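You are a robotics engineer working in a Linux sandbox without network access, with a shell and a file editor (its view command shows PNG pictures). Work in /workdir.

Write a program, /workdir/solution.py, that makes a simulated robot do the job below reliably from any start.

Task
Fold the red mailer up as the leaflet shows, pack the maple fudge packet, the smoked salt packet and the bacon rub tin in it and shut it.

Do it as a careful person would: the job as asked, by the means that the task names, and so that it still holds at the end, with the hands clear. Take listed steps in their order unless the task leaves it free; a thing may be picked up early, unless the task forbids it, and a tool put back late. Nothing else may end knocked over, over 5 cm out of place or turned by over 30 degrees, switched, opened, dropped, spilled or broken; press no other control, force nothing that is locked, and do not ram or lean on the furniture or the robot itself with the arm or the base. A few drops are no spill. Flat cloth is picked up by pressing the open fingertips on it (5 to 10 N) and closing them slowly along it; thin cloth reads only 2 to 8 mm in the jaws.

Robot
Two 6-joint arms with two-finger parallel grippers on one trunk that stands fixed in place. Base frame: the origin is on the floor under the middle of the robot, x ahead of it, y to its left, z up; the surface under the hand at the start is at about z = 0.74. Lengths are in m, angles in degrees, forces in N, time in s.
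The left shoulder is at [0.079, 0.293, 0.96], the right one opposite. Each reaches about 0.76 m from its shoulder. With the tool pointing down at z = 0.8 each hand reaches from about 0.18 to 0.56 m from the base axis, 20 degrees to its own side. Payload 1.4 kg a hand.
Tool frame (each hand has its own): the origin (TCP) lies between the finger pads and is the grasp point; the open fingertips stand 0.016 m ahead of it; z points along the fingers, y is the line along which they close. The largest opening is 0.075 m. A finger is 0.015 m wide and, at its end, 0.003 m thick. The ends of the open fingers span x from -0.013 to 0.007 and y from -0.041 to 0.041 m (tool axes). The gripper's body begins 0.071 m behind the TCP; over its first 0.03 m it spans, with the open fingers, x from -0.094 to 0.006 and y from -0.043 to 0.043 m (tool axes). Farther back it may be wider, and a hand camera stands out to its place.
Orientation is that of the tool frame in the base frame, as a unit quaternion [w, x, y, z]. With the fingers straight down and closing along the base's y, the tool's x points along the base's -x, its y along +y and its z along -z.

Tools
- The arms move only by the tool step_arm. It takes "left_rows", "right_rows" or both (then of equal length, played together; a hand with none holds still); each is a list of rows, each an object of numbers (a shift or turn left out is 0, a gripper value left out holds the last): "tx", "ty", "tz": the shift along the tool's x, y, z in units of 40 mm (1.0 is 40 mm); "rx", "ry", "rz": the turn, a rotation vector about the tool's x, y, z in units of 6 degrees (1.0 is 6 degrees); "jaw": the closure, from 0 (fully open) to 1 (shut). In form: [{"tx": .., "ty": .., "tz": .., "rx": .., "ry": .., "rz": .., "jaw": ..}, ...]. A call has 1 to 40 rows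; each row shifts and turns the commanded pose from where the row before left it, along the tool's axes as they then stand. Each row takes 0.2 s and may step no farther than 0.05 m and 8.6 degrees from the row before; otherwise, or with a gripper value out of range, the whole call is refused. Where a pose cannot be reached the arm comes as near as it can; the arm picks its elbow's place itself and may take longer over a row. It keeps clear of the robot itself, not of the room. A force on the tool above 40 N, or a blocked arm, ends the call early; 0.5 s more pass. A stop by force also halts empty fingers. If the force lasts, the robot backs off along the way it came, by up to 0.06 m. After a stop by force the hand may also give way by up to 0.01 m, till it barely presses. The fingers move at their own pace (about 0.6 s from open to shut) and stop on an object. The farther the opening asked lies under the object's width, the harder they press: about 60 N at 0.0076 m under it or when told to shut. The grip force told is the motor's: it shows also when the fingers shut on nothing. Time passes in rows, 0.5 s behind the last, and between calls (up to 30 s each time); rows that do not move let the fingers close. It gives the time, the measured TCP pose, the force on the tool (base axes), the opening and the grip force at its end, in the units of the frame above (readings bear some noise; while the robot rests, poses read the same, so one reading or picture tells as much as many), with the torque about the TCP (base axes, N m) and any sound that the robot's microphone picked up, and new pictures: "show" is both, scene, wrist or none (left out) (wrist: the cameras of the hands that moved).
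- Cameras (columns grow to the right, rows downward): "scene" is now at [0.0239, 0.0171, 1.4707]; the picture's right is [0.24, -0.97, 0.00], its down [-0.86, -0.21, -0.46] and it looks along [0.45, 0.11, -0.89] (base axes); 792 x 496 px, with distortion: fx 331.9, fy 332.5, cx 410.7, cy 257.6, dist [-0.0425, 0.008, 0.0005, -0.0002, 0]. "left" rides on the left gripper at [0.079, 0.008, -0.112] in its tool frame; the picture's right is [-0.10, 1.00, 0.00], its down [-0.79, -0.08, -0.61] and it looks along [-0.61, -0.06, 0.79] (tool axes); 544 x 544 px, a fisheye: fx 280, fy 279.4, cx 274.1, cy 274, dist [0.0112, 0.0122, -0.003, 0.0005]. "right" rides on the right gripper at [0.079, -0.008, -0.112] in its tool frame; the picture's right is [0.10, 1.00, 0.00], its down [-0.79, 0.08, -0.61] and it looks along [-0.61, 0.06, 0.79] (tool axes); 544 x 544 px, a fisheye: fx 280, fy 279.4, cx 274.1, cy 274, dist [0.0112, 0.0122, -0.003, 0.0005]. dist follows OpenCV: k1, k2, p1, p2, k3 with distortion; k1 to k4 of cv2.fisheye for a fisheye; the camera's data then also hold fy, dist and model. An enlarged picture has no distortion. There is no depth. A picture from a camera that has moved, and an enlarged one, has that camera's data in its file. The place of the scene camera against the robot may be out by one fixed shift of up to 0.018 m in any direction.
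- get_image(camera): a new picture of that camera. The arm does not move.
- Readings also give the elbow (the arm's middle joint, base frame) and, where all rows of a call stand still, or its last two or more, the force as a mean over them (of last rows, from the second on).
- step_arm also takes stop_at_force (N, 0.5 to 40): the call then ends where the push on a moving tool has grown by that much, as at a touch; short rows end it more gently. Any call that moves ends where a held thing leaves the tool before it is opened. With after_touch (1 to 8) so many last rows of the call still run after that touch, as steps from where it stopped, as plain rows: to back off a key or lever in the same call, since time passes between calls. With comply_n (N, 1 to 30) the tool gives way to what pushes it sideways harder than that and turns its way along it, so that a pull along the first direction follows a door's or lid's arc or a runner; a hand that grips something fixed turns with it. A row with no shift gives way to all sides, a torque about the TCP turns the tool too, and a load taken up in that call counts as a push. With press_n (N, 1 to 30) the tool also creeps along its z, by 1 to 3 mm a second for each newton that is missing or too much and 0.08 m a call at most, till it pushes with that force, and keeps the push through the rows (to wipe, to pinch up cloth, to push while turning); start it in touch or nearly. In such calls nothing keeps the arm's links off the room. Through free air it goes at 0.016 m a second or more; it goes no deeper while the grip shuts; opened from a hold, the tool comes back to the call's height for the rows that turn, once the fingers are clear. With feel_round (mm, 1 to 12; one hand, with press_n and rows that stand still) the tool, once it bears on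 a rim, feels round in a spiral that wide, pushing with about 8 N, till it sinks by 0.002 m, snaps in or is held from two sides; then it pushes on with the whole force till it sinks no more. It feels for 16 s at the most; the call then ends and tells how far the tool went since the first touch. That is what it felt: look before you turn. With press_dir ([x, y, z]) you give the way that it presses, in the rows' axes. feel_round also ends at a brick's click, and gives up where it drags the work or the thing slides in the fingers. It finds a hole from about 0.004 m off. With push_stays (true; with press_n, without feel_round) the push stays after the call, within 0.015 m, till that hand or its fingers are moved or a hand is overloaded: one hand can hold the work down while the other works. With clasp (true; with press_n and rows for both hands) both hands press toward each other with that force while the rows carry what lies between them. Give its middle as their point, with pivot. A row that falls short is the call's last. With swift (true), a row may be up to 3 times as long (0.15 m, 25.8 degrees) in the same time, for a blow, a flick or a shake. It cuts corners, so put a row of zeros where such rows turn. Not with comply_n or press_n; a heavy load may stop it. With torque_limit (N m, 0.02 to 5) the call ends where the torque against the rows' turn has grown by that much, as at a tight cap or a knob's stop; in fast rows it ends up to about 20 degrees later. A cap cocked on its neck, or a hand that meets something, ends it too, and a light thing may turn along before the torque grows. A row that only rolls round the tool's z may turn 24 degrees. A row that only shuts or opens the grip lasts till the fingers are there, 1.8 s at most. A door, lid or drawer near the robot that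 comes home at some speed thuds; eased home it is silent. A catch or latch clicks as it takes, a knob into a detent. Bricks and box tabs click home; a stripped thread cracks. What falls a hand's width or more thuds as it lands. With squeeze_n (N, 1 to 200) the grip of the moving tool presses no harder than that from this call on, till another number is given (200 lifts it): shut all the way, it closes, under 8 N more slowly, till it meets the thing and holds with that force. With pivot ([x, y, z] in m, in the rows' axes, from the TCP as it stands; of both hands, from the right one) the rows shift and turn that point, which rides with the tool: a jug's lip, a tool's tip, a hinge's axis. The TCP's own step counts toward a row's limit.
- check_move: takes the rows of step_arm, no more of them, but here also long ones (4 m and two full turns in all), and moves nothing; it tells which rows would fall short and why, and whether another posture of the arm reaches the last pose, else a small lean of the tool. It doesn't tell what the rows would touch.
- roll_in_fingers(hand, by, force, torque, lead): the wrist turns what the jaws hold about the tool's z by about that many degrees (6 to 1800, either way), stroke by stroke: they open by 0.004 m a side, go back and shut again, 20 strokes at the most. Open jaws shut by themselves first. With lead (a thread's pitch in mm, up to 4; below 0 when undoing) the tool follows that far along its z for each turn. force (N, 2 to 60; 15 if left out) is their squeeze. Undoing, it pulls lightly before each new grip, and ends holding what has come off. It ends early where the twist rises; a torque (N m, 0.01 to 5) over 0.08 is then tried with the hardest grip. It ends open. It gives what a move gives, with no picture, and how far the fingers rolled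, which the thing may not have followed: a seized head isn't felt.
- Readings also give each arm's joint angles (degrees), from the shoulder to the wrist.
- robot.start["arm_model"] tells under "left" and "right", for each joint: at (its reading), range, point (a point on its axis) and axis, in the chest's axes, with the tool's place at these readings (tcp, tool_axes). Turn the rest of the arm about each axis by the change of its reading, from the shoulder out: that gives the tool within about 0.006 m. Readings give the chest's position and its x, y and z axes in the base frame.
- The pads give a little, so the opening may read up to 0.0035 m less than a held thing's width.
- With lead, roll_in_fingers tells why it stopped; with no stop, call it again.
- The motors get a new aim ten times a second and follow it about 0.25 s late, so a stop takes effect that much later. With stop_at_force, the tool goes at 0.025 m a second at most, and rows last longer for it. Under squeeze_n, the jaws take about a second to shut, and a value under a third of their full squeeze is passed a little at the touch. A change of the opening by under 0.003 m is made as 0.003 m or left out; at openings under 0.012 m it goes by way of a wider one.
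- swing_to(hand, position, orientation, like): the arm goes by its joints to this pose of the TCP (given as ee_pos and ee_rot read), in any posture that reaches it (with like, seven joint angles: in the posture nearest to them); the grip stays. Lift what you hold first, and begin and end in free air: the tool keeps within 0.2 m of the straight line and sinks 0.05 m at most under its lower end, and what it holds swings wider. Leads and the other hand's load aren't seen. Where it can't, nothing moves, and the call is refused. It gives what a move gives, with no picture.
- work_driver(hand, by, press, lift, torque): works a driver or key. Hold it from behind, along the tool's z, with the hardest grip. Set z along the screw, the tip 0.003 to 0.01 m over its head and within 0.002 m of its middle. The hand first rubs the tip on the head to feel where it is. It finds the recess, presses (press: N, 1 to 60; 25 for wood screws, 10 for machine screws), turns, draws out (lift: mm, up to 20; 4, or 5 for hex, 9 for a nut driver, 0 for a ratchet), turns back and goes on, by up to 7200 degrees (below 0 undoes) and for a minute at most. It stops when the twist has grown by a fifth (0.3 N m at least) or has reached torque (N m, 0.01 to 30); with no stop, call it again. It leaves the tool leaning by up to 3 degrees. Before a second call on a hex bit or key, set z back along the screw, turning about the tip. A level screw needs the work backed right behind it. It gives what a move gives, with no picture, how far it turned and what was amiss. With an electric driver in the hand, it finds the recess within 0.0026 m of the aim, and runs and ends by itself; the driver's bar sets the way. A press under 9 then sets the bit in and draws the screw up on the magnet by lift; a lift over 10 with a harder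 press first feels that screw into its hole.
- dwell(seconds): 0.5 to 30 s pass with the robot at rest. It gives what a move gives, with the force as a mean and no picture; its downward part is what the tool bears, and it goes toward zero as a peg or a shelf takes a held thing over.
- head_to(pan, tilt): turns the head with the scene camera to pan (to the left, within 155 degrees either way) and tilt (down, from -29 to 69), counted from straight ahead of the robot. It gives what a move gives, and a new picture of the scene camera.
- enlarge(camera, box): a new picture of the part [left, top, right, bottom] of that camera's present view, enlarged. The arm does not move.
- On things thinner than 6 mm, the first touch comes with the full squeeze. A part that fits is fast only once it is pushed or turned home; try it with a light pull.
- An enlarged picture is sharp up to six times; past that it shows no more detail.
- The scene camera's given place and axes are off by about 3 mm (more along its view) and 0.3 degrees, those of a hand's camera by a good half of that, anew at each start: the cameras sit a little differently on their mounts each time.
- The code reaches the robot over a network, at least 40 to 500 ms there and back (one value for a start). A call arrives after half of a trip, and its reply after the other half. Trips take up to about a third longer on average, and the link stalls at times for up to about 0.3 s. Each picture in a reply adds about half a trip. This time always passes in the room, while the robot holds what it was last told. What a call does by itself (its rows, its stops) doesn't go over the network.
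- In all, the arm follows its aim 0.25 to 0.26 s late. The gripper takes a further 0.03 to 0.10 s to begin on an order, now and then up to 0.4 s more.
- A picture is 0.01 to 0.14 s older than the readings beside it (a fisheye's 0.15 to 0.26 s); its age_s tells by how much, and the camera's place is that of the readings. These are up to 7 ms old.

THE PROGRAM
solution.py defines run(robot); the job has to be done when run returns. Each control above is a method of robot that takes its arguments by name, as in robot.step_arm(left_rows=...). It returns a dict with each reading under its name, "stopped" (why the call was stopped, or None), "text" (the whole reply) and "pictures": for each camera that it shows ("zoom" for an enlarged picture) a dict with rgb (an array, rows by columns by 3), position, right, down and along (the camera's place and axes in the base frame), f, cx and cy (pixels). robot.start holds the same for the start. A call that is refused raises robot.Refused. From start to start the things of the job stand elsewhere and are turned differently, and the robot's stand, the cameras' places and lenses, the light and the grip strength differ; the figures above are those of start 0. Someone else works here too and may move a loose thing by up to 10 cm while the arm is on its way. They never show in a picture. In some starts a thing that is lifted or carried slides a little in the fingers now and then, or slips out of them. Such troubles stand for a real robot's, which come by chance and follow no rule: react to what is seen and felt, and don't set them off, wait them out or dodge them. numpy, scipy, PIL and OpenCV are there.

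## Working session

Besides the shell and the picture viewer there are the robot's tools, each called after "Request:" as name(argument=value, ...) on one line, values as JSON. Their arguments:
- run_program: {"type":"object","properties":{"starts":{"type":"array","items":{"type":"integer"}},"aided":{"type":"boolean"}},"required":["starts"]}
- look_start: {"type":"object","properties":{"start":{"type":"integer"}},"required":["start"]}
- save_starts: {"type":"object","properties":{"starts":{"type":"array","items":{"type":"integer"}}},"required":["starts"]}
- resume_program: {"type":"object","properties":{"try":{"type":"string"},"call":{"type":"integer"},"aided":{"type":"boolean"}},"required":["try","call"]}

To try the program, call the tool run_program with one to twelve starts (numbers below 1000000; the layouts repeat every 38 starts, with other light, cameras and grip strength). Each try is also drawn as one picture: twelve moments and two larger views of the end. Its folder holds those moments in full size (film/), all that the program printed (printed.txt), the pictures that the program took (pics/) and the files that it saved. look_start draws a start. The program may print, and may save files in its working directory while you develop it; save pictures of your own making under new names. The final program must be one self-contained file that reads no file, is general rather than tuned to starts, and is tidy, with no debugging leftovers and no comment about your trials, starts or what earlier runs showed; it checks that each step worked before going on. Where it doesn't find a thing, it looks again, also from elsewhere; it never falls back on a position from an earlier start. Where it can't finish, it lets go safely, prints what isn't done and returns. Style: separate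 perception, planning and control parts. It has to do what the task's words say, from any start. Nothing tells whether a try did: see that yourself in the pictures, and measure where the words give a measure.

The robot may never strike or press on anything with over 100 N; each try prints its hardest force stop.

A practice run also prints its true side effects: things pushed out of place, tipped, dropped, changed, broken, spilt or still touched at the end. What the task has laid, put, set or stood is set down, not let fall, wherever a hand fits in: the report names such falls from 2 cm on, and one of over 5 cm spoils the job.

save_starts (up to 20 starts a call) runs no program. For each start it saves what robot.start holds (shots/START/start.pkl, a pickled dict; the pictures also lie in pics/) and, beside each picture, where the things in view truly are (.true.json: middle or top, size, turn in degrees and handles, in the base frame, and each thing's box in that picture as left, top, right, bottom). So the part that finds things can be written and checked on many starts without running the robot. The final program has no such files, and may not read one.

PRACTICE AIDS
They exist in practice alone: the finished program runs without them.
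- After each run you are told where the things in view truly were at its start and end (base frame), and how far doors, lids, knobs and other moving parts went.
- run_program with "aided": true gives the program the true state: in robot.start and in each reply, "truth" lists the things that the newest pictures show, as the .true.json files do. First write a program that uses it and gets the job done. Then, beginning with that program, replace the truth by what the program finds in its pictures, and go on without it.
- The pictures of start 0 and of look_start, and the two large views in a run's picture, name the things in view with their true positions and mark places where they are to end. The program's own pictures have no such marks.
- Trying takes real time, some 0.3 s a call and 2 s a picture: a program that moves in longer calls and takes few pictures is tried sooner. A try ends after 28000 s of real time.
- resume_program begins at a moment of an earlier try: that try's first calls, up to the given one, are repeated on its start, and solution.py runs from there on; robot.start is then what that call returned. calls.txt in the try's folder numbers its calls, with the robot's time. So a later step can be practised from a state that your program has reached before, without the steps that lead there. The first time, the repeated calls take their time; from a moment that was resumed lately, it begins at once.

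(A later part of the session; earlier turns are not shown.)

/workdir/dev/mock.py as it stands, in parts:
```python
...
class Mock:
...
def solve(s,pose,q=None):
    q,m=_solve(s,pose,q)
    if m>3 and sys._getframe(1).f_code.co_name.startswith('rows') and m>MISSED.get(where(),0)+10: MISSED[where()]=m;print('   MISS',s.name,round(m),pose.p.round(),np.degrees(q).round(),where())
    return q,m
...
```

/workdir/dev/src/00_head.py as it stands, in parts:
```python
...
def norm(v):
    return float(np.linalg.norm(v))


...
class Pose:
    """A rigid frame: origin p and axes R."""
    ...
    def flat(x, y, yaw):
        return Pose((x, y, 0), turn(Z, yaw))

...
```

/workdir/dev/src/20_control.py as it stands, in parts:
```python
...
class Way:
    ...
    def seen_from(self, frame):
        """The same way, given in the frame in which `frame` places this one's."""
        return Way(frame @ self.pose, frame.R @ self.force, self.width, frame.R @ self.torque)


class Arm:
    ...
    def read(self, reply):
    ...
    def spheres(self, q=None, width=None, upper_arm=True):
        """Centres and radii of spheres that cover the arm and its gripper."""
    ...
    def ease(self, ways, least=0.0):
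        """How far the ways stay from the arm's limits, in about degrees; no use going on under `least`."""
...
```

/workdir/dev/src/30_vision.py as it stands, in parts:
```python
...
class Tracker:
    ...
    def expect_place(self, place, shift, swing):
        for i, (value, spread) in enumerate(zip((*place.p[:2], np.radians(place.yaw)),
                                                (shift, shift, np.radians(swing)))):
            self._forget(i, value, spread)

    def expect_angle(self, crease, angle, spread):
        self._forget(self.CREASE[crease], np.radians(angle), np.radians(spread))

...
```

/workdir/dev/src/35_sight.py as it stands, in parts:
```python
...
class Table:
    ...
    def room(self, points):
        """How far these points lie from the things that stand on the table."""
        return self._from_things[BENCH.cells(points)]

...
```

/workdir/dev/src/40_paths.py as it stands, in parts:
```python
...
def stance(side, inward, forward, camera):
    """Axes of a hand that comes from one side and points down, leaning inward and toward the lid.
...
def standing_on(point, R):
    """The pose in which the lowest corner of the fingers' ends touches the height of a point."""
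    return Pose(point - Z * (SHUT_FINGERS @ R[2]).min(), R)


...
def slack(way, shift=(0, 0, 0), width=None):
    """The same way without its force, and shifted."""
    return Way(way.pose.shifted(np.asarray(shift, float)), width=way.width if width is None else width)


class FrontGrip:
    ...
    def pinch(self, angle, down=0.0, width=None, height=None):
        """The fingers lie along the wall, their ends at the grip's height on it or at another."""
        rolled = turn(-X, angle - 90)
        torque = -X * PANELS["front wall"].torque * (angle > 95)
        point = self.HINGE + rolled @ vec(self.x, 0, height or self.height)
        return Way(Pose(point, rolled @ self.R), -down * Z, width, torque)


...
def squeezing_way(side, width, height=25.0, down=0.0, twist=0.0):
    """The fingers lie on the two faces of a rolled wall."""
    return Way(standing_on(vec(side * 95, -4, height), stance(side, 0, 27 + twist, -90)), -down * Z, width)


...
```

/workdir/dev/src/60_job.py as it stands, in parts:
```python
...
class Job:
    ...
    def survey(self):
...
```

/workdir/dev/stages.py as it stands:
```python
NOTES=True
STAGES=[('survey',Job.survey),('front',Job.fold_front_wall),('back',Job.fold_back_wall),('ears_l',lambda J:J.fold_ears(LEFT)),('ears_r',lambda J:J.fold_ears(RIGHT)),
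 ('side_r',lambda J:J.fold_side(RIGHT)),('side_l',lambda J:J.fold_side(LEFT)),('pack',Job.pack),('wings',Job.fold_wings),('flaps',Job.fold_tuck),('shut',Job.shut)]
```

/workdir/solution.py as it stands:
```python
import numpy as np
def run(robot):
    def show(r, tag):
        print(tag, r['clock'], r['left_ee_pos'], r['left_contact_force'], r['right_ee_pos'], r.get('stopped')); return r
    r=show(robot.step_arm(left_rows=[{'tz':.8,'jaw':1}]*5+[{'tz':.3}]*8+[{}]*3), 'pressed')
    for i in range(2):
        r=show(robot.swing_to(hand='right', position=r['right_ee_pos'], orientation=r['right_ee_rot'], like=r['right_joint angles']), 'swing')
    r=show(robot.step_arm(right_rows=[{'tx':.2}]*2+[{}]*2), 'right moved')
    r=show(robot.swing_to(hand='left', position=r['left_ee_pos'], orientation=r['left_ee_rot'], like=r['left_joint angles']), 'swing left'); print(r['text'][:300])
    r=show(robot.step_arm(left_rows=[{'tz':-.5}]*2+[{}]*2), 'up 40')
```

```bash
cd /workdir/dev && sed -n 290,402p src/60_job.py; cat src/40_paths.py
```

```text
            unsure = ["front wall"] if self.angle("back wall") < 5 else []
            return self.measured("back wall", *unsure) > 74

        self.achieve("raise the back wall", is_up, act, 8)

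    # ---------------------------------------------------------------- ears and sides

    def bring_to_place(self, grip):
        """See to it that the mailer stands at its place, with room around it."""
        goal = self.box_place()
        self.hands.let_go()
        self.sight.measure()
        twist = self.tracker.place.twist_to(goal)
        if norm(twist[:3]) > 22 or np.degrees(norm(twist[3:])) > 6:
            self.shift_mailer(goal, grip)
        else:
            self.make_room(goal)

    def hold_for(self, side, down=10):
        """Hold the mailer by its front wall with the other hand, while this side is worked on."""
        grip = self.HOLDING_GRIPS[-side]
        if self.hands.grip != grip:
            self.bring_to_place(grip)
        self.hands.pinch(grip, down)

    def hold_down(self, side):
        """Hold the mailer by the top of a rolled wall, which leaves the lid's way free."""
        hands = self.hands
        if hands.holder != side or hands.grip or norm(hands.lag(side)) > 15:
            if self.angle("lid") < 12:
                self.bring_to_place(self.HOLDING_GRIPS[side])
            hands.hold_down(side)

    def swing_ear(self, side, wall):
        hands, name = self.hands, part(side, f"{wall} ear")
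        self.hold_for(side)
        flat = wall == "back" and self.angle(name) < 40
        stances, last = EAR_STANCES["back, flat" if flat else wall], 102 if flat else 156

        def way(angle):
            return ear_way(side, wall, stances, self.tracker.angles, angle)

        def clear_of_ear(angle):
            return slack(way(angle), -12 * unit(way(angle).force), 0)

        aside, first = side * 45 * X if wall == "back" else side * 15 * X + 50 * Z, self.angle(name)
        hands.come_to(side, slack(clear_of_ear(first), aside + 30 * Z))
        hands.move(side, [slack(clear_of_ear(first), aside), clear_of_ear(first)]
                   + [way(angle) for angle in steps(first, last, 10)], step=10, rest=2)
        self.body.wait(3)
        rest = 0.58 * last
        hands.move(side, [slack(way(angle)) for angle in steps(last, rest - 15, 20)], step=16, rest=0)
        hands.withdraw(side, side * 45 * X + 10 * Z, side * 15 * X + 50 * Z)
        self.tracker.expect_angle(name, rest, 8)
        self.tracker.expect_angle("back wall", self.angle("back wall"), 5)

    def fold_ears(self, side):
        for wall in ("back", "front"):
            name = part(side, f"{wall} ear")
            self.achieve(f"turn the {name} in", lambda: self.measured(name) > 80, lambda: self.swing_ear(side, wall), 5)
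        self.hands.stand_by(side)

    def straighten_lid(self, side):
        """Pinch the lid with its wing, right the back wall and lean the lid back."""
        hands = self.hands
        self.hold_for(side)
        lid = self.angle("lid")
        stages = {0: (self.angle("back wall"), lid), 1: (97, 1.7 * np.clip(lid, -10, 0) - 20)}

        def angles(share):
            return dict(zip(("back wall", "lid"), between(stages, share)))

        hands.come_to(side, lid_pinch(side, "lid", angles(0), 60, 110))
        hands.move(side, [lid_pinch(side, "lid", angles(0))], step=16)
        hands.move(side, [lid_pinch(side, "lid", angles(0), 0)], rest=3)
        hands.check_pinch(side, "lid")
        self.note("lid pinched")  #dev
        hands.move(side, [bending_way(side, "lid", angles(share), -share) for share in steps(0, 1, 0.2)], rest=2)
        self.note("lid bent")  #dev
        self.body.wait(3)
        hands.move(side, [bending_way(side, "lid", angles(0.8), -0.4), lid_pinch(side, "lid", angles(0.55)),
                          lid_pinch(side, "lid", angles(0.55), 50)], rest=1)
        hands.move(side, [lid_pinch(side, "lid", angles(0.55), back=110)], step=20, rest=0)
        for name, angle in (("back wall", 88), ("lid", -7), (part(side, "lid wing"), 3)):
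            self.tracker.expect_angle(name, angle, 4)
        hands.stand_by(side)

    def lid_clears(self, side):
        """Whether the back wall is upright, and the lid's wing out of the way of this side's walls."""
        wing = part(side, "lid wing")
        self.sight.measure("back wall", "lid", wing)
        corners = fold(self.tracker.angles)[wing](PANELS[wing].outline)
        return self.angle("back wall") > 81 and corners[np.abs(corners[:, 0]) > 120, 1].min() > 56

    def side_angles(self, side):
        """The angle of a side's outer wall, and how far its inner wall is rolled against that."""
        outer, top, inner = (self.angle(part(side, name)) for name in ("outer wall", "wall top", "inner wall"))
        return outer, top + inner

    def expect_side(self, side, outer, roll, spread):
        for name, angle in (("outer wall", outer), ("wall top", roll / 2), ("inner wall", roll / 2)):
            self.tracker.expect_angle(part(side, name), angle, spread)

    def raise_outer_wall(self, side):
        """Tip the mailer so that a finger gets under the side's far end, and lift that upright."""
        hands, grip = self.hands, self.HOLDING_GRIPS[-side]
        floor = Way(standing_on(vec(side * 216, -8, 1.5), outer_wall_way(side, 0).pose.R), width=0)
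        hands.come_to(side, slack(floor, side * 45 * X + 45 * Z))
        hands.move(-side, [grip.pinch(86).seen_from(Pose.hinged(-side * 230 * X, -side * Y, 5))], rest=2)
        hands.move(side, [slack(floor, side * 42 * X + 10 * Z), slack(floor, side * 28 * X), floor], step=9)
        hands.move(-side, [grip.pinch(86), grip.pinch(86, 15)], step=8)
        self.note("wedged")  #dev
        hands.move(side, [outer_wall_way(side, angle) for angle in steps(14, 90, 8)], rest=2)
# ==========================================================================================
# Planning: paths of the hands in the mailer's frame
# ==========================================================================================

def stance(side, inward, forward, camera):
    """Axes of a hand that comes from one side and points down, leaning inward and toward the lid.

    The bearing of its camera is counted from straight outward toward the lid.
    """
    z = unit(vec(-side * tan(inward), tan(forward), -1))
    x = vec(side * cos(camera), sin(camera), 0)
    x = unit(x - Z * (x @ z) / z[2])
    return np.stack([x, cross(z, x), z], 1)


def finger_edges():
    """Points on the long edges of one finger, whose inner face lies at y = 0."""
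    back = np.arange(0, 60.1, 0.5)
    slant, thickness = np.interp(back, [0, 27, 60], [-5.5, -28, -56]), np.interp(back, [0, 27, 60], [3, 7, 19])
    return np.vstack([np.c_[x + 0 * back, y + 0 * back, -back] for x in (6.5, slant) for y in (0, thickness)])


FINGER = finger_edges()
SHUT_FINGERS = np.vstack([FINGER, FINGER * [1, -1, 1]])


def one_finger(R, toward, width):
    """The edges of that finger of an open hand which lies toward a direction, and its end."""
    flip = vec(1, np.sign(R[:, 1] @ toward), 1)
    return (FINGER + width / 2 * Y) * flip, width / 2 * Y * flip


def standing_on(point, R):
    """The pose in which the lowest corner of the fingers' ends touches the height of a point."""
    return Pose(point - Z * (SHUT_FINGERS @ R[2]).min(), R)


def push(name, angles, spot, R, sense=1, finger=(SHUT_FINGERS, np.zeros(3)), crease=None, effort=1.0):
    """The way in which a fingertip bears on a spot of a panel and bends a crease.

    With sense 1 the finger is on the panel's outer face and folds it up, with -1 on its inner face.
    """
    motions, (edges, end) = fold(angles), finger
    motion, crease = motions[name], crease or name
    spot = vec(*spot, CARD / 2)
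    local = (edges - end) @ R.T @ motion.R + spot
    depth = (sense * (local[inside_outline(local, PANELS[name].outline), 2] - CARD / 2)).max() + CARD / 2
    normal = sense * motion.R[:, 2]
    lever = (spot - PANELS[crease].hinge) @ PANELS[crease].outward
    return Way(Pose(motion(spot) - depth * normal - R @ end, R), normal * effort * PANELS[crease].torque / lever)


def slack(way, shift=(0, 0, 0), width=None):
    """The same way without its force, and shifted."""
    return Way(way.pose.shifted(np.asarray(shift, float)), width=way.width if width is None else width)


class FrontGrip:
    """Ways of a hand that closes across the front wall, at some x and with some lean along it."""

    DEPTH, LEAST_HOLD, HINGE = 62.5, 22.0, PANELS["front wall"].hinge

    def __init__(self, side, x, lean, camera, height=33.0):
        self.side, self.x, self.height, self.R = side, x, height, stance(camera, lean, 0, 0)
        self.corner = -(FINGER[:, [0, 2]] @ self.R[2, [0, 2]]).min()

    def bite(self, roll, span=OPEN, down=0.0, forward=0.0, lift=0.0, width=None):
        """One fingertip bears on the bottom; the other, `span` from it, lifts the wall by its edge."""
        rolled = turn(-X, roll - 2)
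        tip, half = vec(self.x, -51.5, CARD + self.corner), rolled @ Y * span / 2
        near, far = vec(0, forward, -down), rolled @ Z * lift
        return Way(Pose(tip - half, rolled @ self.R), near + far, width, cross(half, near - far))

    def climb(self, first, roll, down):
        """The fingers close on the slanting wall and right it, one sliding up its inner face."""
        held, rolled, ways = self.DEPTH * sin(first), turn(-X, roll), []
        for width in steps(self.DEPTH * cos(first), np.sqrt(max(self.LEAST_HOLD ** 2 - held ** 2, 0)), 5):
            angle = np.degrees(np.arctan2(held, width))
            offset = vec(self.x, width / 2 - self.DEPTH * cos(angle), self.DEPTH * sin(angle) + 1 + self.corner - held)
            ways.append(Way(Pose(self.HINGE + rolled @ offset, rolled @ self.R), -down * Z, max(width - 2, 0),
                            cross(rolled @ Y * width / 2, -down * Z) - X * PANELS["front wall"].torque))
        return ways

    def pinch(self, angle, down=0.0, width=None, height=None):
        """The fingers lie along the wall, their ends at the grip's height on it or at another."""
        rolled = turn(-X, angle - 90)
        torque = -X * PANELS["front wall"].torque * (angle > 95)
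        point = self.HINGE + rolled @ vec(self.x, 0, height or self.height)
        return Way(Pose(point, rolled @ self.R), -down * Z, width, torque)


def front_grips():
    return [FrontGrip(*option) for option in itertools.product((LEFT, RIGHT), (-70, -32, 32, 70), (0, 15, 30), (-1, 1))]


class Fingertip:
    """Ways of a hand whose shut fingers stand on a point and come from some heading."""

    def __init__(self, side, heading, lean, camera):
        self.side, self.R = side, turn(Z, heading) @ stance(RIGHT, lean, 0, camera)

    def way(self, point, force=(0, 0, 0)):
        return Way(standing_on(point, self.R), force, 0)


def fingertips():
    options = itertools.product((LEFT, RIGHT), range(0, 360, 30), (10, 35, 58), (-90, 90))
    return [Fingertip(*option) for option in options]


class Grasp:
    """Ways of a hand that holds an item, in the item's frame. Its camera lies toward the heading."""

    def __init__(self, side, heading, lean, offset=0.0):
        self.side, self.heading = side, heading
        self.pose = Pose.flat(0, 0, heading) @ standing_on(vec(offset, 0, 3), stance(RIGHT, lean, 0, 0))

    def way(self, height=0.0, width=None, force=(0, 0, 0)):
        return Way(self.pose.shifted(height * Z), force, width)


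# Where the items go in the mailer, in the order of packing.
SLOTS = {FUDGE: vec(-54, 4, CARD), TIN: vec(51, -5, CARD), SALT: vec(-4, 2, CARD)}


def headings(item):
    return range(0, 360, 30 if item.round else 180)


def packing_grasps(item):
    """Grasps that lean enough to pass between the front wall and the upright lid."""
    return [Grasp(side, heading, 26, SLOTS[item][1] + 7) for side in (LEFT, RIGHT) for heading in headings(item)]


def packing_place(item, grasp, spot):
    """How an item is let down on a spot: beside a wall it leans a little, so that the fingers clear that."""
    tilt = -13 * spot[0] / 54
    return Pose(spot + item.width / 2 * abs(sin(tilt)) * Z, turn(Y, tilt) @ turn(Z, -90 - grasp.heading))


# How a hand stands while it swings an ear. The lid's wing hangs over a back ear, so that this
# takes two strokes: one from behind the wing and one from in front of it.
EAR_STANCES = {
    "front": {30: (30, 0, 0), 90: (30, 9, 0), 130: (30, 9, 0), 160: (30, 4, 0)},
    "back, flat": {0: (56, 0, -90)},
    "back": {40: (42, 30, 30), 70: (42, 22, 22), 125: (38, 25, 15), 160: (35, 30, 20)},
}


def ear_way(side, wall, stances, angles, angle):
    """The shut fingers swing an ear inward. A back ear is pushed low down, to spare its wall."""
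    name, y = part(side, f"{wall} ear"), -92 if wall == "front" else np.interp(angle, [100, 140], [75, 69])
    return push(name, {**angles, name: angle}, (side * 135, y), stance(side, *between(stances, angle)), effort=0.65)


def outer_wall_way(side, angle):
    """The shut fingers lift a side's three panels by their far end."""
    x, *lean = between({10: (216, 52, 0), 45: (205, 52, 10), 90: (195, 35, 20)}, angle)
    crease = part(side, "outer wall")
    return push(part(side, "inner wall"), {crease: angle}, (side * x, -8), stance(side, *lean, -90), crease=crease)


def roll_way(side, outer, roll, effort=1.0):
    """One finger of the open hand rolls the inner wall over, while the other backs the outer wall."""
    inward, width, reach = between({0: (30, 40, 32), 60: (28, 60, 37), 90: (22, 68, 42), 115: (18, 58, 45),
                                    140: (12, 46, 48), 165: (5, 30, 54), 180: (2, 22, 55)}, roll)
    R = stance(side, inward, 27, -90)
    angles = {part(side, "outer wall"): outer, part(side, "wall top"): roll / 2, part(side, "inner wall"): roll / 2}
    spot, finger = (side * (168 + reach), -8), one_finger(R, -side * X, width)
    way = push(part(side, "inner wall"), angles, spot, R, finger=finger, effort=effort)
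    backing = np.clip((roll - 90) / 30, 0, 1) * way.force[0] * X
    return Way(way.pose, way.force - backing, width)


def righting_way(side, outer, effort, reach=132):
    """The outer finger of the open hand rights a side that has sprung open; the other passes over it."""
    R, name = stance(side, 18 + 0.9 * (90 - outer), 27, -90), part(side, "outer wall")
    way = push(name, {name: outer}, (side * reach, -8), R, finger=one_finger(R, side * X, OPEN), effort=effort)
    return Way(way.pose, way.force, OPEN)


def squeezing_way(side, width, height=25.0, down=0.0, twist=0.0):
    """The fingers lie on the two faces of a rolled wall."""
    return Way(standing_on(vec(side * 95, -4, height), stance(side, 0, 27 + twist, -90)), -down * Z, width)


def seating_way(side, y, down):
    """The ends of the shut fingers lie across the top of a rolled wall."""
    return Way(standing_on(vec(side * 93, y, 68), stance(side, 0, 15, 0)), -down * Z, 0)


def wall_top_way(side):
    """The shut fingers stand on the top of a rolled wall."""
    R = stance(side, 38, 8, -90)
    heights = SHUT_FINGERS @ R[2]
    corner = SHUT_FINGERS[heights < heights.min() + 0.3].mean(0)
    return Way(Pose(vec(side * 95, -2, 66) - R @ corner, R), -18 * Z, 0)


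def wing_way(side, angles, angle):
    """The shut fingers swing a wing of the upright lid inward."""
    name = part(side, "lid wing")
    lean = between({0: (55, 5, -35), 75: (48, 12, -10), 120: (38, 24, 5), 160: (32, 38, 0)}, angle)
    angles = {**angles, name: angle, "lid": angles["lid"] + 5 * cos(angle)}
    return push(name, angles, (side * 120, 161), stance(side, *lean), effort=np.interp(angle, [90, 140], [1, 0.55]))


def lid_pinch(side, name, angles, width=None, back=0.0):
    """The fingers lie on the two faces of the lid or the tuck flap, coming slantwise from one side."""
    x, y, lean = {"lid": (62, 185, 55), "tuck flap": (60, 252, 64)}[name]
    along, across = -vec(side * sin(lean), cos(lean), 0), -side * Z
    flat = Pose(vec(side * x, y, CARD / 2) - back * along, np.stack([cross(across, along), across, along], 1))
    return Way(fold(angles)[name] @ flat, width=width)


def bending_way(side, name, angles, effort):
    """That pinch bends the panel's crease forward or backward, while a force spares the crease below it."""
    pose, panel = lid_pinch(side, name, angles).pose, PANELS[name]
    force = 1.1 * effort * panel.torque / norm(panel.hinge - PANELS[panel.parent].hinge) * Y
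    crease = fold(angles)[name](panel.hinge) + pose.p[0] * X
    return Way(pose, force, None, effort * panel.torque * X + cross(crease - pose.p, force))


def tucking_way(side, at_rest, lid, tuck, reach):
    """One finger of the open hand bends the tuck flap in and draws the lid forward; the other passes behind that."""
    bent, spot, width = {"lid": lid, "tuck flap": tuck}, PANELS["tuck flap"].hinge + reach * Y, 62
    R = stance(side, *between({10: (28, 3), 20: (24, 4), 32: (20, 6), 40: (16, 7)}, lid), 0)
    way = push("tuck flap", {**at_rest, **bent}, spot[:2], R, finger=one_finger(R, -Y, width))
    motions = fold({**at_rest, **bent})
    levers = [motions["tuck flap"](spot) - motions[name](PANELS[name].hinge) for name in bent]
    torques = [PANELS[name].torque * np.clip((angle - at_rest[name]) / max(0.85 * at_rest[name], 20), -1, 1)
               for name, angle in bent.items()]
    force = np.linalg.solve([[-lever[2], lever[1]] for lever in levers], torques)
    return Way(way.pose, vec(0, 0.7, 0.6) * vec(0, *force), width)


def corner_way(side, angles, lid, width, depth):
    """The fingers hold the lid and the tuck flap at their corner, and so keep that bent."""
    motion = fold({**angles, "lid": lid})["lid"]
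    along, inward = motion.R[:, 1], motion.R[:, 2]
    middle = motion(PANELS["tuck flap"].hinge) - depth * along + 15 * inward
    return Way(Pose(middle, stance(side, 14, lid - 34, 0)), 3.5 * inward - 4 * along, width)


def lid_way(side, lid, effort):
    """The far finger of the open hand presses the lid down."""
    R = stance(side, 12, 16, 0)
    way = push("lid", {"back wall": 90, "lid": lid}, (0, 189), R, finger=one_finger(R, Y, 68), effort=effort)
    return Way(way.pose, way.force, 68)
```

```bash
cd /workdir/dev && cat src/20_control.py src/45_room.py; cat tail.py build.sh final.sh
```

```text
# ==========================================================================================
# Control
# ==========================================================================================

OPEN = 75.0


class Blocked(Setback):
    """The robot ended a motion early."""


class Way:
    """A point of a hand's path: its pose, its opening, and the force and torque that it is to exert."""

    def __init__(self, pose, force=(0, 0, 0), width=None, torque=(0, 0, 0)):
        self.pose, self.width = pose, width
        self.force, self.torque = np.asarray(force, float), np.asarray(torque, float)

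    @property
    def load(self):
        return np.r_[self.force, self.torque]

    def seen_from(self, frame):
        """The same way, given in the frame in which `frame` places this one's."""
        return Way(frame @ self.pose, frame.R @ self.force, self.width, frame.R @ self.torque)


class Arm:
    """One arm. It turns paths into rows that allow for its soft and sticky joints."""

    STIFFNESS = vec(80, 80, 80, 10, 10, 10) * 1000
    DEAD_BAND = np.radians([0.35, 1.5, 0.95, 0.8, 0.8, 0.8])
    LIMIT_MARGIN, MOST_BEND, MOST_LAG = np.radians(2.0), np.radians(13.5), 138.0
    STAND_CORNER = vec(164, 167)  # x and z, with the margin that the robot keeps from its stand
    FINGER_SPHERES = [(0, 1.5, -6, 8), (-4, 3, -17, 12), (-11, 4, -33, 18), (-6, 8, -55, 17), (-34, 8, -58, 22),
                      (-12, 10, -76, 21), (-42, 10, -78, 21), (-72, 10, -80, 21)]
    GRIPPER_SPHERES = [(x, y, -102, 27) for x in (-16, -44, -72) for y in (-22, 22)] + [
        (-44, 0, -135, 36), (-44, 0, -170, 36), (15, 0, -138, 15), (38, 0, -138, 15), (60, 0, -138, 15),
        (89, 0, -140, 24)]

    def __init__(self, name, start):
        self.name = name
        chest = Pose(world_point(start["chest position"]), np.array(start["chest axes"]).T)
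        self.chain = Chain(start["arm_model"][name], chest)
        self.joint_offsets, self.stand = np.zeros(6), Pose()
        self.bands = np.array([self.DEAD_BAND, self.DEAD_BAND])
        self.read(start)
        self.restart()
        self.width_sent = self.width

    def read(self, reply):
        w, x, y, z = reply[f"{self.name}_ee_rot"]
        tool = Pose(world_point(reply[f"{self.name}_ee_pos"]), Rotation.from_quat([x, y, z, w]).as_matrix())
        self.reading = tool @ Pose(Chain.FINGER_END * Z)
        joints = np.radians(reply[f"{self.name}_joint angles"])[Chain.JOINTS]
        self.q = self.chain.inverse(self.reading, joints)[0]
        self.width = reply[f"{self.name}_width"] * 1000
        self.sensed_force = np.array(reply[f"{self.name}_contact_force"], float)

    def restart(self):
        """Take the pose that is read as the one that is commanded."""
        self.aim, self.aim_q, self.goal_q = self.reading, self.q, self.q
        self.heading, self.load = np.zeros(6), np.zeros(6)

    def forward(self, q):
        """The hand's true pose at these joint readings, and its Jacobian."""
        hand, J = self.chain.forward(q + self.joint_offsets)
        return self.stand @ hand, J

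    @property
    def pose(self):
        return self.forward(self.q)[0]

    @property
    def goal(self):
        return self.forward(self.goal_q)[0]

    def solve(self, pose, q=None):
        """Joint readings for a true pose, and by how much they miss it."""
        return self.chain.inverse(pose, self.chain.guess(pose) if q is None else q, self.forward, self.LIMIT_MARGIN)

    def spheres(self, q=None, width=None, upper_arm=True):
        """Centres and radii of spheres that cover the arm and its gripper."""
        hand, points, axes = self.chain.links((self.q if q is None else q) + self.joint_offsets)
        half = (self.width if width is None else width) / 2
        gripper = [(x, side * (half + y), z, r) for side in (-1, 1) for x, y, z, r in self.FINGER_SPHERES]
        gripper = np.array(gripper + self.GRIPPER_SPHERES)
        motor = points[4] + 30 * axes[4] * np.sign((points[4] - points[5]) @ axes[4])
        centres, radii = [hand(gripper[:, :3]), motor], [gripper[:, 3], [38]]
        for joint, count, radius in ((1, 6 * upper_arm, 50), (2, 7, 44), (3, 2, 40), (4, 2, 38)):
            centres.append(np.linspace(points[joint], points[joint + 1], count))
            radii.append(np.full(count, radius))
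        return self.stand(np.vstack(centres)), np.concatenate(radii)

    def bend(self, q, load):
        """How far a load at the hand bends each joint."""
        return self.chain.forward(q)[1].T @ load / self.STIFFNESS

    def strain(self, q, bend):
        """The share that this bend has of the most that the robot allows."""
        lag = self.chain.forward(q + bend)[0].p - self.chain.forward(q)[0].p
        return max(np.abs(bend).max() / self.MOST_BEND, norm(lag) / self.MOST_LAG)

    def stand_gap(self, q, width):
        """How far the robot reckons the arm to be from its stand, and the direction away from that."""
        centres, radii = self.spheres(q - self.joint_offsets, width, upper_arm=False)
        beyond = self.stand.inverse()(centres)[:, [0, 2]] - self.STAND_CORNER
        beyond = np.maximum(beyond, np.minimum(beyond.max(1), 0)[:, None])
        gaps = np.where(beyond.max(1) > 0, np.hypot(*beyond.T), beyond.max(1)) - radii
        x, z = beyond[gaps.argmin()]
        return gaps.min(), unit(vec(x, 0, z)) if max(x, z) > 0 else X

    def ease(self, ways, least=0.0):
        """How far the ways stay from the arm's limits, in about degrees; no use going on under `least`."""
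        ease, q = 30.0, None
        for way in ways:
            q, miss = self.solve(way.pose, q)
            joints, (low, high) = np.degrees(q), np.degrees(self.chain.limits).T
            ease = min(ease, (joints - low).min() - 2, (high - joints).min() - 2, (joints[2] - 22) / 2, 146 - joints[2],
                       80 - abs(joints[4] - 90), self.stand_gap(q, way.width)[0] / 2 + 3, 30 - 30 * miss)
            if way.load.any():
                bend = self.bend(q, way.load)
                ease = min(ease, 62 - 54 * self.strain(q, bend), self.stand_gap(q + bend, way.width)[0] / 2 + 12)
            if ease < least:
                break
        return ease

    def rows_along(self, ways, step, swing):
        """For each way, the rows of a straight line to it, at most `step` mm and `swing` degrees each."""
        legs, pose, load, width = [], self.goal, self.load, self.width_sent
        for way in ways:
            twist, end_width = pose.twist_to(way.pose), width if way.width is None else way.width
            ramp = 2 if norm(load[:3]) < 1 and norm(way.force) > 9 else 1  # meet the work slowly
            count = int(max(norm(twist[:3]) / step, np.degrees(norm(twist[3:])) / swing,
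                            ramp * norm(way.force - load[:3]) / 4.5, abs(end_width - width) / 25) + 0.99) or 1
            rows = []
            for share in np.arange(1, count + 1) / count:
                q = self.solve(pose.nudged(twist * share), self.goal_q)[0]
                rows += self._rows_to(q, load + (way.load - load) * share ** ramp, max(width, end_width))
                self._set_width(rows[-1], width + (end_width - width) * share, share == 1)
            legs.append(rows)
            pose, load, width = way.pose, way.load, end_width
        return legs

    def rows_by_joints(self, ways, step, swing):
        """Rows for a journey through free air, on which the joints turn evenly."""
        rows, width = [], max(self.width_sent, ways[-1].width or 0)
        for way in ways:
            first, last = self.goal_q, self.solve(way.pose)[0]
            shift = norm(way.pose.p - self.goal.p)
            count = int(max(shift / step, np.degrees(np.abs(last - first).max()) / swing)) + 1
            for share in np.arange(1, count + 1) / count:
                rows += self._rows_to(first + (last - first) * share, way.load, width)
        if ways[-1].width is not None:
            self._set_width(rows[0], ways[-1].width, True)
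        return rows

    def _set_width(self, row, width, exact):
        if abs(width - self.width_sent) > (0.01 if exact else 3.5):
            self.width_sent = width
            row["jaw"] = float(np.clip(1 - width / OPEN, 0, 1))

    def _rows_to(self, q, load, width):
        """Aim beyond q by the joints' dead bands and by what the load bends them, but clear of the stand."""
        self.heading = np.clip(self.heading + (q - self.goal_q) / np.radians(0.15), -1, 1)
        self.goal_q, self.load = q, load
        bend = self.bend(q, load)
        aim_q = q + bend / max(self.strain(q, bend), 1) + self.heading * np.where(self.heading > 0, *self.bands)
        gap, away = self.stand_gap(aim_q, width)
        if gap < 0:
            aim_q = self.chain.inverse(self.chain.forward(aim_q)[0].shifted(-gap * away), aim_q)[0]
        self.aim_q = np.clip(aim_q, *self.chain.limits.T)
        aim = self.chain.forward(self.aim_q)[0]
        to_tool = Pose(-Chain.FINGER_END * Z)
        change = (self.aim @ to_tool).inverse() @ aim @ to_tool
        self.aim = aim
        spin = rot_log(change.R)
        count = int(max(norm(change.p) / 49, np.degrees(norm(spin)) / 8.5)) + 1
        rows = []
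        for i in range(count):
            shift = rot_exp(spin * i / count).T @ change.p
            values = np.r_[shift / 40, np.degrees(spin) / 6] / count
            rows.append(dict(zip(("tx", "ty", "tz", "rx", "ry", "rz"), values.tolist())))
        return rows

    def learn_dead_bands(self):
        """At rest in free air, each joint trails its aim by its dead band."""
        trail = (self.aim_q - self.q) * self.heading
        for i in np.flatnonzero(np.abs(self.heading) == 1):
            band = self.bands[int(self.heading[i] < 0)]
            band[i] += 0.6 * (np.clip(trail[i], 0.2 * self.DEAD_BAND[i], 2 * self.DEAD_BAND[i]) - band[i])


class Body:
    """The robot: moves the two arms together and keeps their readings."""

    def __init__(self, robot):
        self.robot = robot
        self.arms = {name: Arm(name, robot.start) for name in HANDS}
        self.reply, self.clicks = robot.start, 0

    def move(self, hand, ways, step=12.0, swing=5.0, rest=1, **options):
        """Lead a hand in straight lines along its ways, then rest for some rows.

        Card that gives way between the fingers makes the robot stop as for a lost hold. The hand then goes on.
        """
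        for _ in range(5):
            legs = self.arms[hand].rows_along(ways, step, swing)
            played = self._play(hand, sum(legs, []) + [{}] * rest, **options)
            if played is None:
                return
            ways = ways[min(np.searchsorted(np.cumsum([len(leg) for leg in legs]), played), len(ways) - 1):]
        raise Blocked("the card does not follow the fingers")

    def travel(self, hand, ways):
        """Take a hand through free air along its ways, and make up for it if it ends off the last."""
        arm = self.arms[hand]
        for _ in range(2):
            if self._play(hand, arm.rows_by_joints(ways, 35.0, 7.0) + [{}] * 2) is not None:
                raise Blocked("something went out of the fingers")
            arm.learn_dead_bands()
            if norm(arm.goal.p - arm.pose.p) < 11:
                return
            print('   OFF', hand, arm.goal.p - arm.pose.p)  #dev
            self._command_anew(hand)
            ways = ways[-1:]

    def wait(self, seconds):
        self._note(self.robot.dwell(seconds=seconds))

    def _play(self, hand, rows, **options):
        """Play rows. If the robot stops them for a lost hold, tell how many it has played."""
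        for first in range(0, len(rows), 40):
            reply = self.robot.step_arm(**{f"{hand}_rows": rows[first:first + 40]}, **options)
            self._note(reply)
            if reply["stopped"]:
                self._restart(hand)
                lost = re.search(r"row (\d+).*left the tool", reply["stopped"])
                if lost:
                    return first + int(lost[1])
                self._command_anew(hand)
                raise Blocked(reply["stopped"])
            if f"{hand} hand out of reach" in reply["text"]:
                self._command_anew(hand)
                raise Blocked(f"the {hand} hand fell short")
        return None

    def _command_anew(self, hand):
        """Set a hand's command to the pose that is read, for the robot changes it when it ends a motion early."""
        reply = self.reply
        self.arms[hand].restart()
        with contextlib.suppress(self.robot.Refused):
            self._note(self.robot.swing_to(hand=hand, position=reply[f"{hand}_ee_pos"],
                                           orientation=reply[f"{hand}_ee_rot"], like=reply[f"{hand}_joint angles"]))

    def _restart(self, hand):
        """A stop leaves both arms slack where they are. If the other was holding, it takes up its load again."""
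        arm, other = sorted(self.arms.values(), key=lambda arm: arm.name != hand)
        holds = [Way(pose, other.load[:3], None, other.load[3:]) for pose in (other.pose, other.goal)]
        arm.restart()
        other.restart()
        arm.width_sent = arm.width
        if holds[0].load.any():
            self.move(other.name, holds)

    def _note(self, reply):
        self.reply = reply
        self.clicks += sum(line.count("click") for line in reply["text"].splitlines() if line.startswith("heard"))
        for arm in self.arms.values():
            arm.read(reply)




# ==========================================================================================
# Planning: grips, places and journeys in the room
# ==========================================================================================

BLANK = np.vstack([points for points, _, _ in EDGE_SAMPLES.values()])
BLANK_MIDDLE = Pose(60 * Y)
FRONT_CORNERS = np.array([(-148, -60, 0), (148, -60, 0)])


def rectangle(left, right, near, far):
    return np.array([(left, near, 0), (right, near, 0), (right, far, 0), (left, far, 0)], float)


def panel_cloud(outline, spacing=12.0):
    """Points all over a panel."""
    points = np.array(list(itertools.product(*(steps(low, high, spacing) for low, high in
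                                               zip(outline.min(0) + 1e-3, outline.max(0) - 1e-3)))))
    return points[inside_outline(points, outline)]


PANEL_CLOUDS = {name: panel_cloud(panel.outline) for name, panel in PANELS.items()}

# The table space that the mailer and the hands need while it lies flat, and once its walls stand.
FLAT_ZONE = [convex(BLANK), rectangle(0, 215, 130, 240)]
BOX_ZONE = [rectangle(-285, 285, -70, 110), rectangle(-150, 150, -125, 0)]


def easiest(arms, options, ways_of):
    """The option whose ways lie farthest from the limits of the arm on its side, and that ease."""
    best, most = None, -np.inf
    for option in options:
        ease = arms[SIDE_NAME[option.side]].ease(ways_of(option), most)
        if ease > most:
            best, most = option, ease
    return best, most


def biting_grip(arms, place, grips):
    """The easiest of these grips for raising the front wall of a blank at this place, and its ease."""
    def ways_of(grip):
        ways = [grip.pinch(118, 6, 0, 35), grip.bite(0, OPEN, 21, 7, width=OPEN), grip.bite(0, OPEN, 21, width=OPEN),
                grip.bite(28, 66, 21, 2, 5.5, 66), grip.pinch(90, 0, OPEN, 90)]
        return [way.seen_from(place) for way in ways]

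    return easiest(arms, grips, ways_of)


def working_place(table, yaw, zone):
    """The place in front of the robot where the table bears the mailer and leaves the zone free."""
    borne = np.vstack([rectangle(-80, 80, -40, 40), rectangle(-215, 215, -8, 10)])
    rim = np.vstack([np.linspace(polygon, np.roll(polygon, 1, 0), 12).reshape(-1, 3) for polygon in zone])

    def cost(place):
        lack = max(20 - table.room(place(rim)).min(), 0) + np.maximum(12 - table.support(place(borne)), 0).mean()
        return 10 * lack + abs(place.p[0] - 400) + 2 * abs(place.p[1])

    return min((Pose.flat(x, y, yaw) for x in range(310, 431, 5) for y in range(-60, 61, 20)), key=cost)


def route(table, first, last):
    """Places of the mailer from one to another, on a way that gives room to what stands on the table."""
    twist = (first @ BLANK_MIDDLE).twist_to(last @ BLANK_MIDDLE)
    shares = np.linspace(0, 1, int(max(norm(twist[:3]) / 30, np.degrees(norm(twist[3:])) / 9)) + 2)

    def room(place):
        return min(table.room(place(BLANK)).min(), place(FRONT_CORNERS)[:, 0].min() - Arm.STAND_CORNER[0])

    def places(bow):
        return [(first @ BLANK_MIDDLE).nudged(twist * share).shifted(bow * min(1, 4 * share, 4 - 4 * share))
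                @ BLANK_MIDDLE.inverse() for share in shares]

    def cost(bow):
        lack = max(max(wanted - room(place), 50 - table.support(place(BLANK_MIDDLE.p)), 0) for place in places(bow))
        return 20 * lack + norm(bow)

    wanted = min(20, room(first) + 8, room(last) + 8)
    return places(min((vec(x, y, 0) for x in range(-100, 61, 20) for y in (-60, 0, 60)), key=cost))


def farthest_carry(arms, places, favourite):
    """The grip on the front wall that takes the mailer farthest along these places, and those it gets to."""
    for count in range(len(places), 1, -1):
        def ways_of(grip):
            return [grip.pinch(90, width=2).seen_from(place) for place in places[:count]] + [
                grip.pinch(90, width=OPEN, height=90).seen_from(place) for place in (places[0], places[count - 1])]

        for grips in ([favourite], front_grips()):
            grip, ease = easiest(arms, grips, ways_of)
            if ease > (2 if count > 2 else -3):
                return grip, places[:count]
    raise Setback("no hand reaches the front wall")


def swept(tracker, places):
    """The polygons that the mailer covers at these places."""
    return [panel(PANELS[name].outline) for place in places
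            for name, panel in tracker.panel_places(place=place).items()]


class Room:
    """What the arms have to keep clear of, as it is seen now."""

    MARGIN, THINGS_HEIGHT = 25.0, 300.0

    def __init__(self, sight, arms, held=None):
        self.arms, self.held = arms, held
        clouds = [place(PANEL_CLOUDS[name]) for name, place in sight.tracker.panel_places().items()]
        clouds += [place(item.outline + Item.HEIGHT * Z) for item, place in sight.items.items() if item is not held]
        foot = BENCH.points[cv2.morphologyEx(sight.table.things, cv2.MORPH_GRADIENT, disc(1)) > 0][::8]
        clouds += [foot + height * Z for height in steps(0, self.THINGS_HEIGHT, 25)]
        self.points = cKDTree(np.vstack(clouds))

    def clearance(self, arm, q, width):
        """How far an arm in this posture is from everything else."""
        centres, radii = arm.spheres(q, width)
        if self.held:
            centres = np.vstack([centres, arm.forward(q)[0](np.outer([-22, 0, 22], X) - 8 * Z)])
            radii = np.r_[radii, 22, 22, 22]
        other_centres, other_radii = next(other for other in self.arms.values() if other is not arm).spheres()
        other = (np.linalg.norm(centres[:, None] - other_centres, axis=2) - other_radii).min(1)
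        return float((np.minimum.reduce([self.points.query(centres)[0], centres[:, 2], other]) - radii).min())

    def journey(self, arm, way):
        """Ways through free air that end in this one: straight there if that is clear, else around."""
        width = max(arm.width, way.width or 0)
        first, last = arm.goal_q, arm.solve(way.pose)[0]
        ends = [self.clearance(arm, q, width) for q in (first, last)]

        def lack(stops):
            legs = list(zip([first] + stops, stops + [last]))
            path = np.vstack([np.linspace(a, b, int(np.degrees(np.abs(b - a).max()) / 3) + 2) for a, b in legs])
            gone = np.degrees([np.abs(path - q).max(1) for q in (first, last)])
            wanted = np.minimum(self.MARGIN, (np.array(ends)[:, None] - 2 + 0.5 * gone).min(0))
            return max(needed - self.clearance(arm, q, width) for q, needed in zip(path, wanted))

        def aside(pose, shift):
            return arm.solve(pose.shifted(shift))[0]

        outward, best = np.sign(arm.chain.points[0][1]) * Y, (lack([]), [])
        for size, direction in itertools.product((50, 100, 160), (Z, unit(Z - X), unit(Z + outward), outward, -X)):
            if best[0] <= 0:
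                break
            leave, arrive = aside(arm.goal, size * direction), aside(way.pose, size * direction)
            for stops in ([arrive], [leave], [leave, arrive]):
                best = min(best, (lack(stops), stops), key=lambda option: max(option[0], 0))
        if best[1] or best[0] > 0: print('   journey', arm.name, len(best[1]), round(best[0]), np.round(ends))  #dev
        return [Way(arm.forward(q)[0]) for q in best[1]] + [way]

    def grasp_ease(self, grasp, place, least=0.0):
        """How easily a hand takes an item at a place in this grasp, or sets it down there."""
        arm, ways = self.arms[SIDE_NAME[grasp.side]], [grasp.way(height, 66).seen_from(place) for height in (0, 55)]
        ease = arm.ease(ways, least)
        if ease < least:
            return ease
        for way in ways:
            centres, radii = arm.spheres(arm.solve(way.pose)[0], way.width)
            ease = min(ease, 2 * (self.points.query(centres)[0] - radii).min() + 16)
        return ease


def parking_spots(sight, item, zone, side):
    """Points of the table outside the zone where an item may be left, the best ones for a hand first."""
    spots = BENCH.points[::3, ::3].reshape(-1, 3)
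    gaps = [BENCH.distances(BENCH.mask(zone))[BENCH.cells(spots)] - item.length / 2 - 28,
            sight.table.support(spots) - 42, sight.table.room(spots) - 120]
    gaps += [np.linalg.norm(spots - place.p, axis=1) - 100 for other, place in sight.items.items() if other is not item]
    lack = np.maximum(-np.min(gaps, 0), 0)
    order = np.argsort(8 * lack + np.linalg.norm(spots - vec(430, -side * 350, 0), axis=1))
    return spots[order[lack[order] < lack.min() + 10]]


def parking(room, sight, item, zone):
    """A grasp for an item and a place outside the zone from where it can be packed later, if there is one."""
    here = sight.items[item]
    grasps = [Grasp(side, heading, lean) for side in (LEFT, RIGHT) for heading in headings(item)
              for lean in (20, 0, -20, 35, 44)]
    eases = {grasp: room.grasp_ease(grasp, here) for grasp in grasps}
    grasps.sort(key=lambda grasp: -min(eases[grasp], 12))
    for least, side in itertools.product((8, 1), (LEFT, RIGHT) if here.p[1] > 0 else (RIGHT, LEFT)):
        own = [grasp for grasp in grasps if grasp.side == side and eases[grasp] >= least][:4]
        for spot, grasp, heading in itertools.product(parking_spots(sight, item, zone, side)[:120:6], own,
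                                                      (180, 155, 205, 130, 230, 90, 270)):
            place = Pose.flat(*spot[:2], heading - grasp.heading)
            if room.grasp_ease(grasp, place, least) >= least and any(
                    room.grasp_ease(later, place, least) >= least for later in packing_grasps(item)):
                return grasp, place
    return None



def run(robot):
    job = Job(robot)
    steps_left = job.steps()
    try:
        while steps_left:
            job.take(*steps_left[0][1:])
            steps_left.pop(0)
    except (Failure, robot.Refused) as trouble:
        with contextlib.suppress(Failure, robot.Refused):
            job.hands.back_off()
        print(f"Stopped: {trouble}. Not done: {'; '.join(step[0] for step in steps_left)}.")
    else:
        print("The mailer is folded, packed and shut.")
#!/bin/bash
# build.sh [RUN STAGE|- ] [STOP] : development build
cd /workdir/dev
{ cat src/*.py; cat devtail.py ${STAGEFILE:-stages.py}
if [ -n "$1" ] && [ "$1" != - ]; then if [ ${#1} = 3 ]; then echo "RESUME=('$1_start%d'%startno(),'$2')"; else echo "RESUME=('$1','$2')"; fi; grep "=== $2 " ../runs/$1*/log.txt | cut -c9- | tr '\n' ' ' >&2; else echo RESUME=None; fi; echo "STOP='$3'"; } > ../solution.py
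python -m py_compile ../solution.py
#!/bin/bash
# final.sh : the finished program
cd /workdir/dev
cat src/*.py tail.py | grep -v '#dev$' | python3 -c "
import sys,re
print(re.sub(r'\n{4,}','\n\n\n',sys.stdin.read()).rstrip())" > ../solution.py
python -m py_compile ../solution.py; python -m pyflakes ../solution.py 2>&1 | head -20; wc -l ../solution.py
```

```bash
cd /workdir/dev && cat > j7.py <<'EOF'
import sys; sys.argv=['x']
exec(open('mock.py').read())
J=Job(Mock('0')); J.survey(); t=J.tracker; t.expect_place(Pose.flat(400,0,-90),1,1); h=J.hands
for c in CREASES: t.expect_angle(c,0 if 'lid' in c or 'tuck' in c else 90,1)
J.sight.items={}
def ev(side,spot,st,dx=0,dy=0):
    t.expect_place(Pose.flat(400+dx,dy,-90),1,1)
    a,b=h.arm(side),h.arm(-side); R=h.room()
    worst=[99,99,99]
    for sh in (0,85):
      a.q=a.solve(slack(squeezing_way(side,44,5),sh/85*(85*Z-35*Y)).seen_from(t.place).pose)[0]; a.width=44
      for z in ((75,30,0) if sh==0 else (0,)):
        w=Way(standing_on(vec(-side*spot[0],spot[1],CARD+z),stance(-side,*st)),-8*Z,0).seen_from(t.place); q=b.solve(w.pose)[0]
        c,r=b.spheres(q,0); c2,r2=a.spheres(); d=R.points.query(c)[0]-r
        v=(round(b.ease([w])),round((np.linalg.norm(c[:,None]-c2,axis=2)-r2-r[:,None]).min()),round(d[c[:,2]>25].min()))
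        worst=np.minimum(worst,v)
    return worst
res=[]
for x in (20,35,45,55):
  for st in itertools.product((15,25,32,40),(0,15,25),(0,-45,-90)):
    w=ev(RIGHT,(x,-4),st); res.append((min(w[1]/2,w[2],w[0]/2),x,st,w))
for r in sorted(res,key=lambda r:-r[0])[:15]: print(r)
# reference: the front-wall grip with the squeezing hand
side=RIGHT; t.expect_place(Pose.flat(400,0,-90),1,1); a,b=h.arm(side),h.arm(-side)
a.q=a.solve(squeezing_way(side,44,5).seen_from(t.place).pose)[0]; a.width=44
for hh in (33,70,95):
  w=Job.HOLDING_GRIPS[-side].pinch(90,height=hh).seen_from(t.place); q=b.solve(w.pose)[0]; c,r=b.spheres(q,72); c2,r2=a.spheres()
  print('pinch',hh,(np.linalg.norm(c[:,None]-c2,axis=2)-r2-r[:,None]).min())
EOF
python j7.py 2>&1 | tail -20
```

```text
(np.int64(7), 45, (25, 15, 0), array([27, 19,  7]))
(np.int64(6), 35, (15, 25, -90), array([29, 24,  6]))
(np.int64(6), 35, (32, 15, 0), array([25, 23,  6]))
(np.int64(5), 20, (32, 25, -45), array([23, 12,  5]))
(np.int64(5), 35, (25, 25, -45), array([25, 14,  5]))
(np.float64(4.5), 20, (32, 15, 0), array([27,  9,  6]))
(np.float64(4.5), 35, (25, 15, 0), array([29,  9,  7]))
(np.float64(3.5), 20, (15, 25, -90), array([30,  7,  7]))
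(np.int64(3), 55, (15, 25, -45), array([28, 15,  3]))
(np.int64(2), 20, (25, 25, -90), array([26, 34,  2]))
(np.int64(2), 20, (40, 15, 0), array([23, 22,  2]))
(np.float64(2.0), 45, (15, 25, -45), array([29,  4,  5]))
(np.int64(2), 45, (15, 25, -90), array([27, 35,  2]))
(np.float64(0.0), 20, (25, 25, -45), array([27,  0,  5]))
(np.int64(0), 35, (32, 25, -45), array([21, 27,  0]))
pinch 33 56.21851571741669
pinch 70 40.172712155696075
pinch 95 33.03606931413643
```

```bash
cd /workdir/dev && cat >> j7.py <<'EOF'
print('---')
for x,st in ((42,(28,15,0)),(40,(30,15,0)),(45,(28,15,0)),(45,(30,12,0)),(42,(30,12,0)),(42,(30,10,10)),(40,(30,18,-15))):
    print(x,st,[list(map(int,ev(s,(x,-4),st,dx,dy))) for s in (RIGHT,LEFT) for dx,dy in ((0,0),(-20,20),(20,-20))])
EOF
python j7.py 2>&1 | sed -n '/---/,$p'
```

```text
---
42 (28, 15, 0) [[26, 22, 7], [19, 17, 7], [30, 27, 7], [26, 22, 7], [25, 23, 7], [28, 21, 7]]
40 (30, 15, 0) [[25, 24, 6], [18, 19, 6], [30, 29, 6], [25, 24, 6], [24, 25, 6], [27, 23, 6]]
45 (28, 15, 0) [[26, 25, 5], [18, 20, 5], [30, 30, 5], [26, 25, 5], [24, 26, 5], [28, 24, 5]]
45 (30, 12, 0) [[27, 29, 2], [20, 24, 2], [30, 33, 2], [27, 29, 2], [25, 30, 2], [29, 28, 2]]
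42 (30, 12, 0) [[27, 26, 4], [20, 21, 4], [30, 30, 5], [27, 26, 4], [26, 27, 5], [30, 25, 2]]
42 (30, 10, 10) [[27, 23, 3], [20, 19, 3], [30, 28, 3], [28, 24, 3], [26, 24, 3], [30, 23, 2]]
40 (30, 18, -15) [[25, 26, 5], [17, 21, 5], [30, 31, 5], [25, 26, 5], [23, 27, 5], [27, 25, 5]]
```

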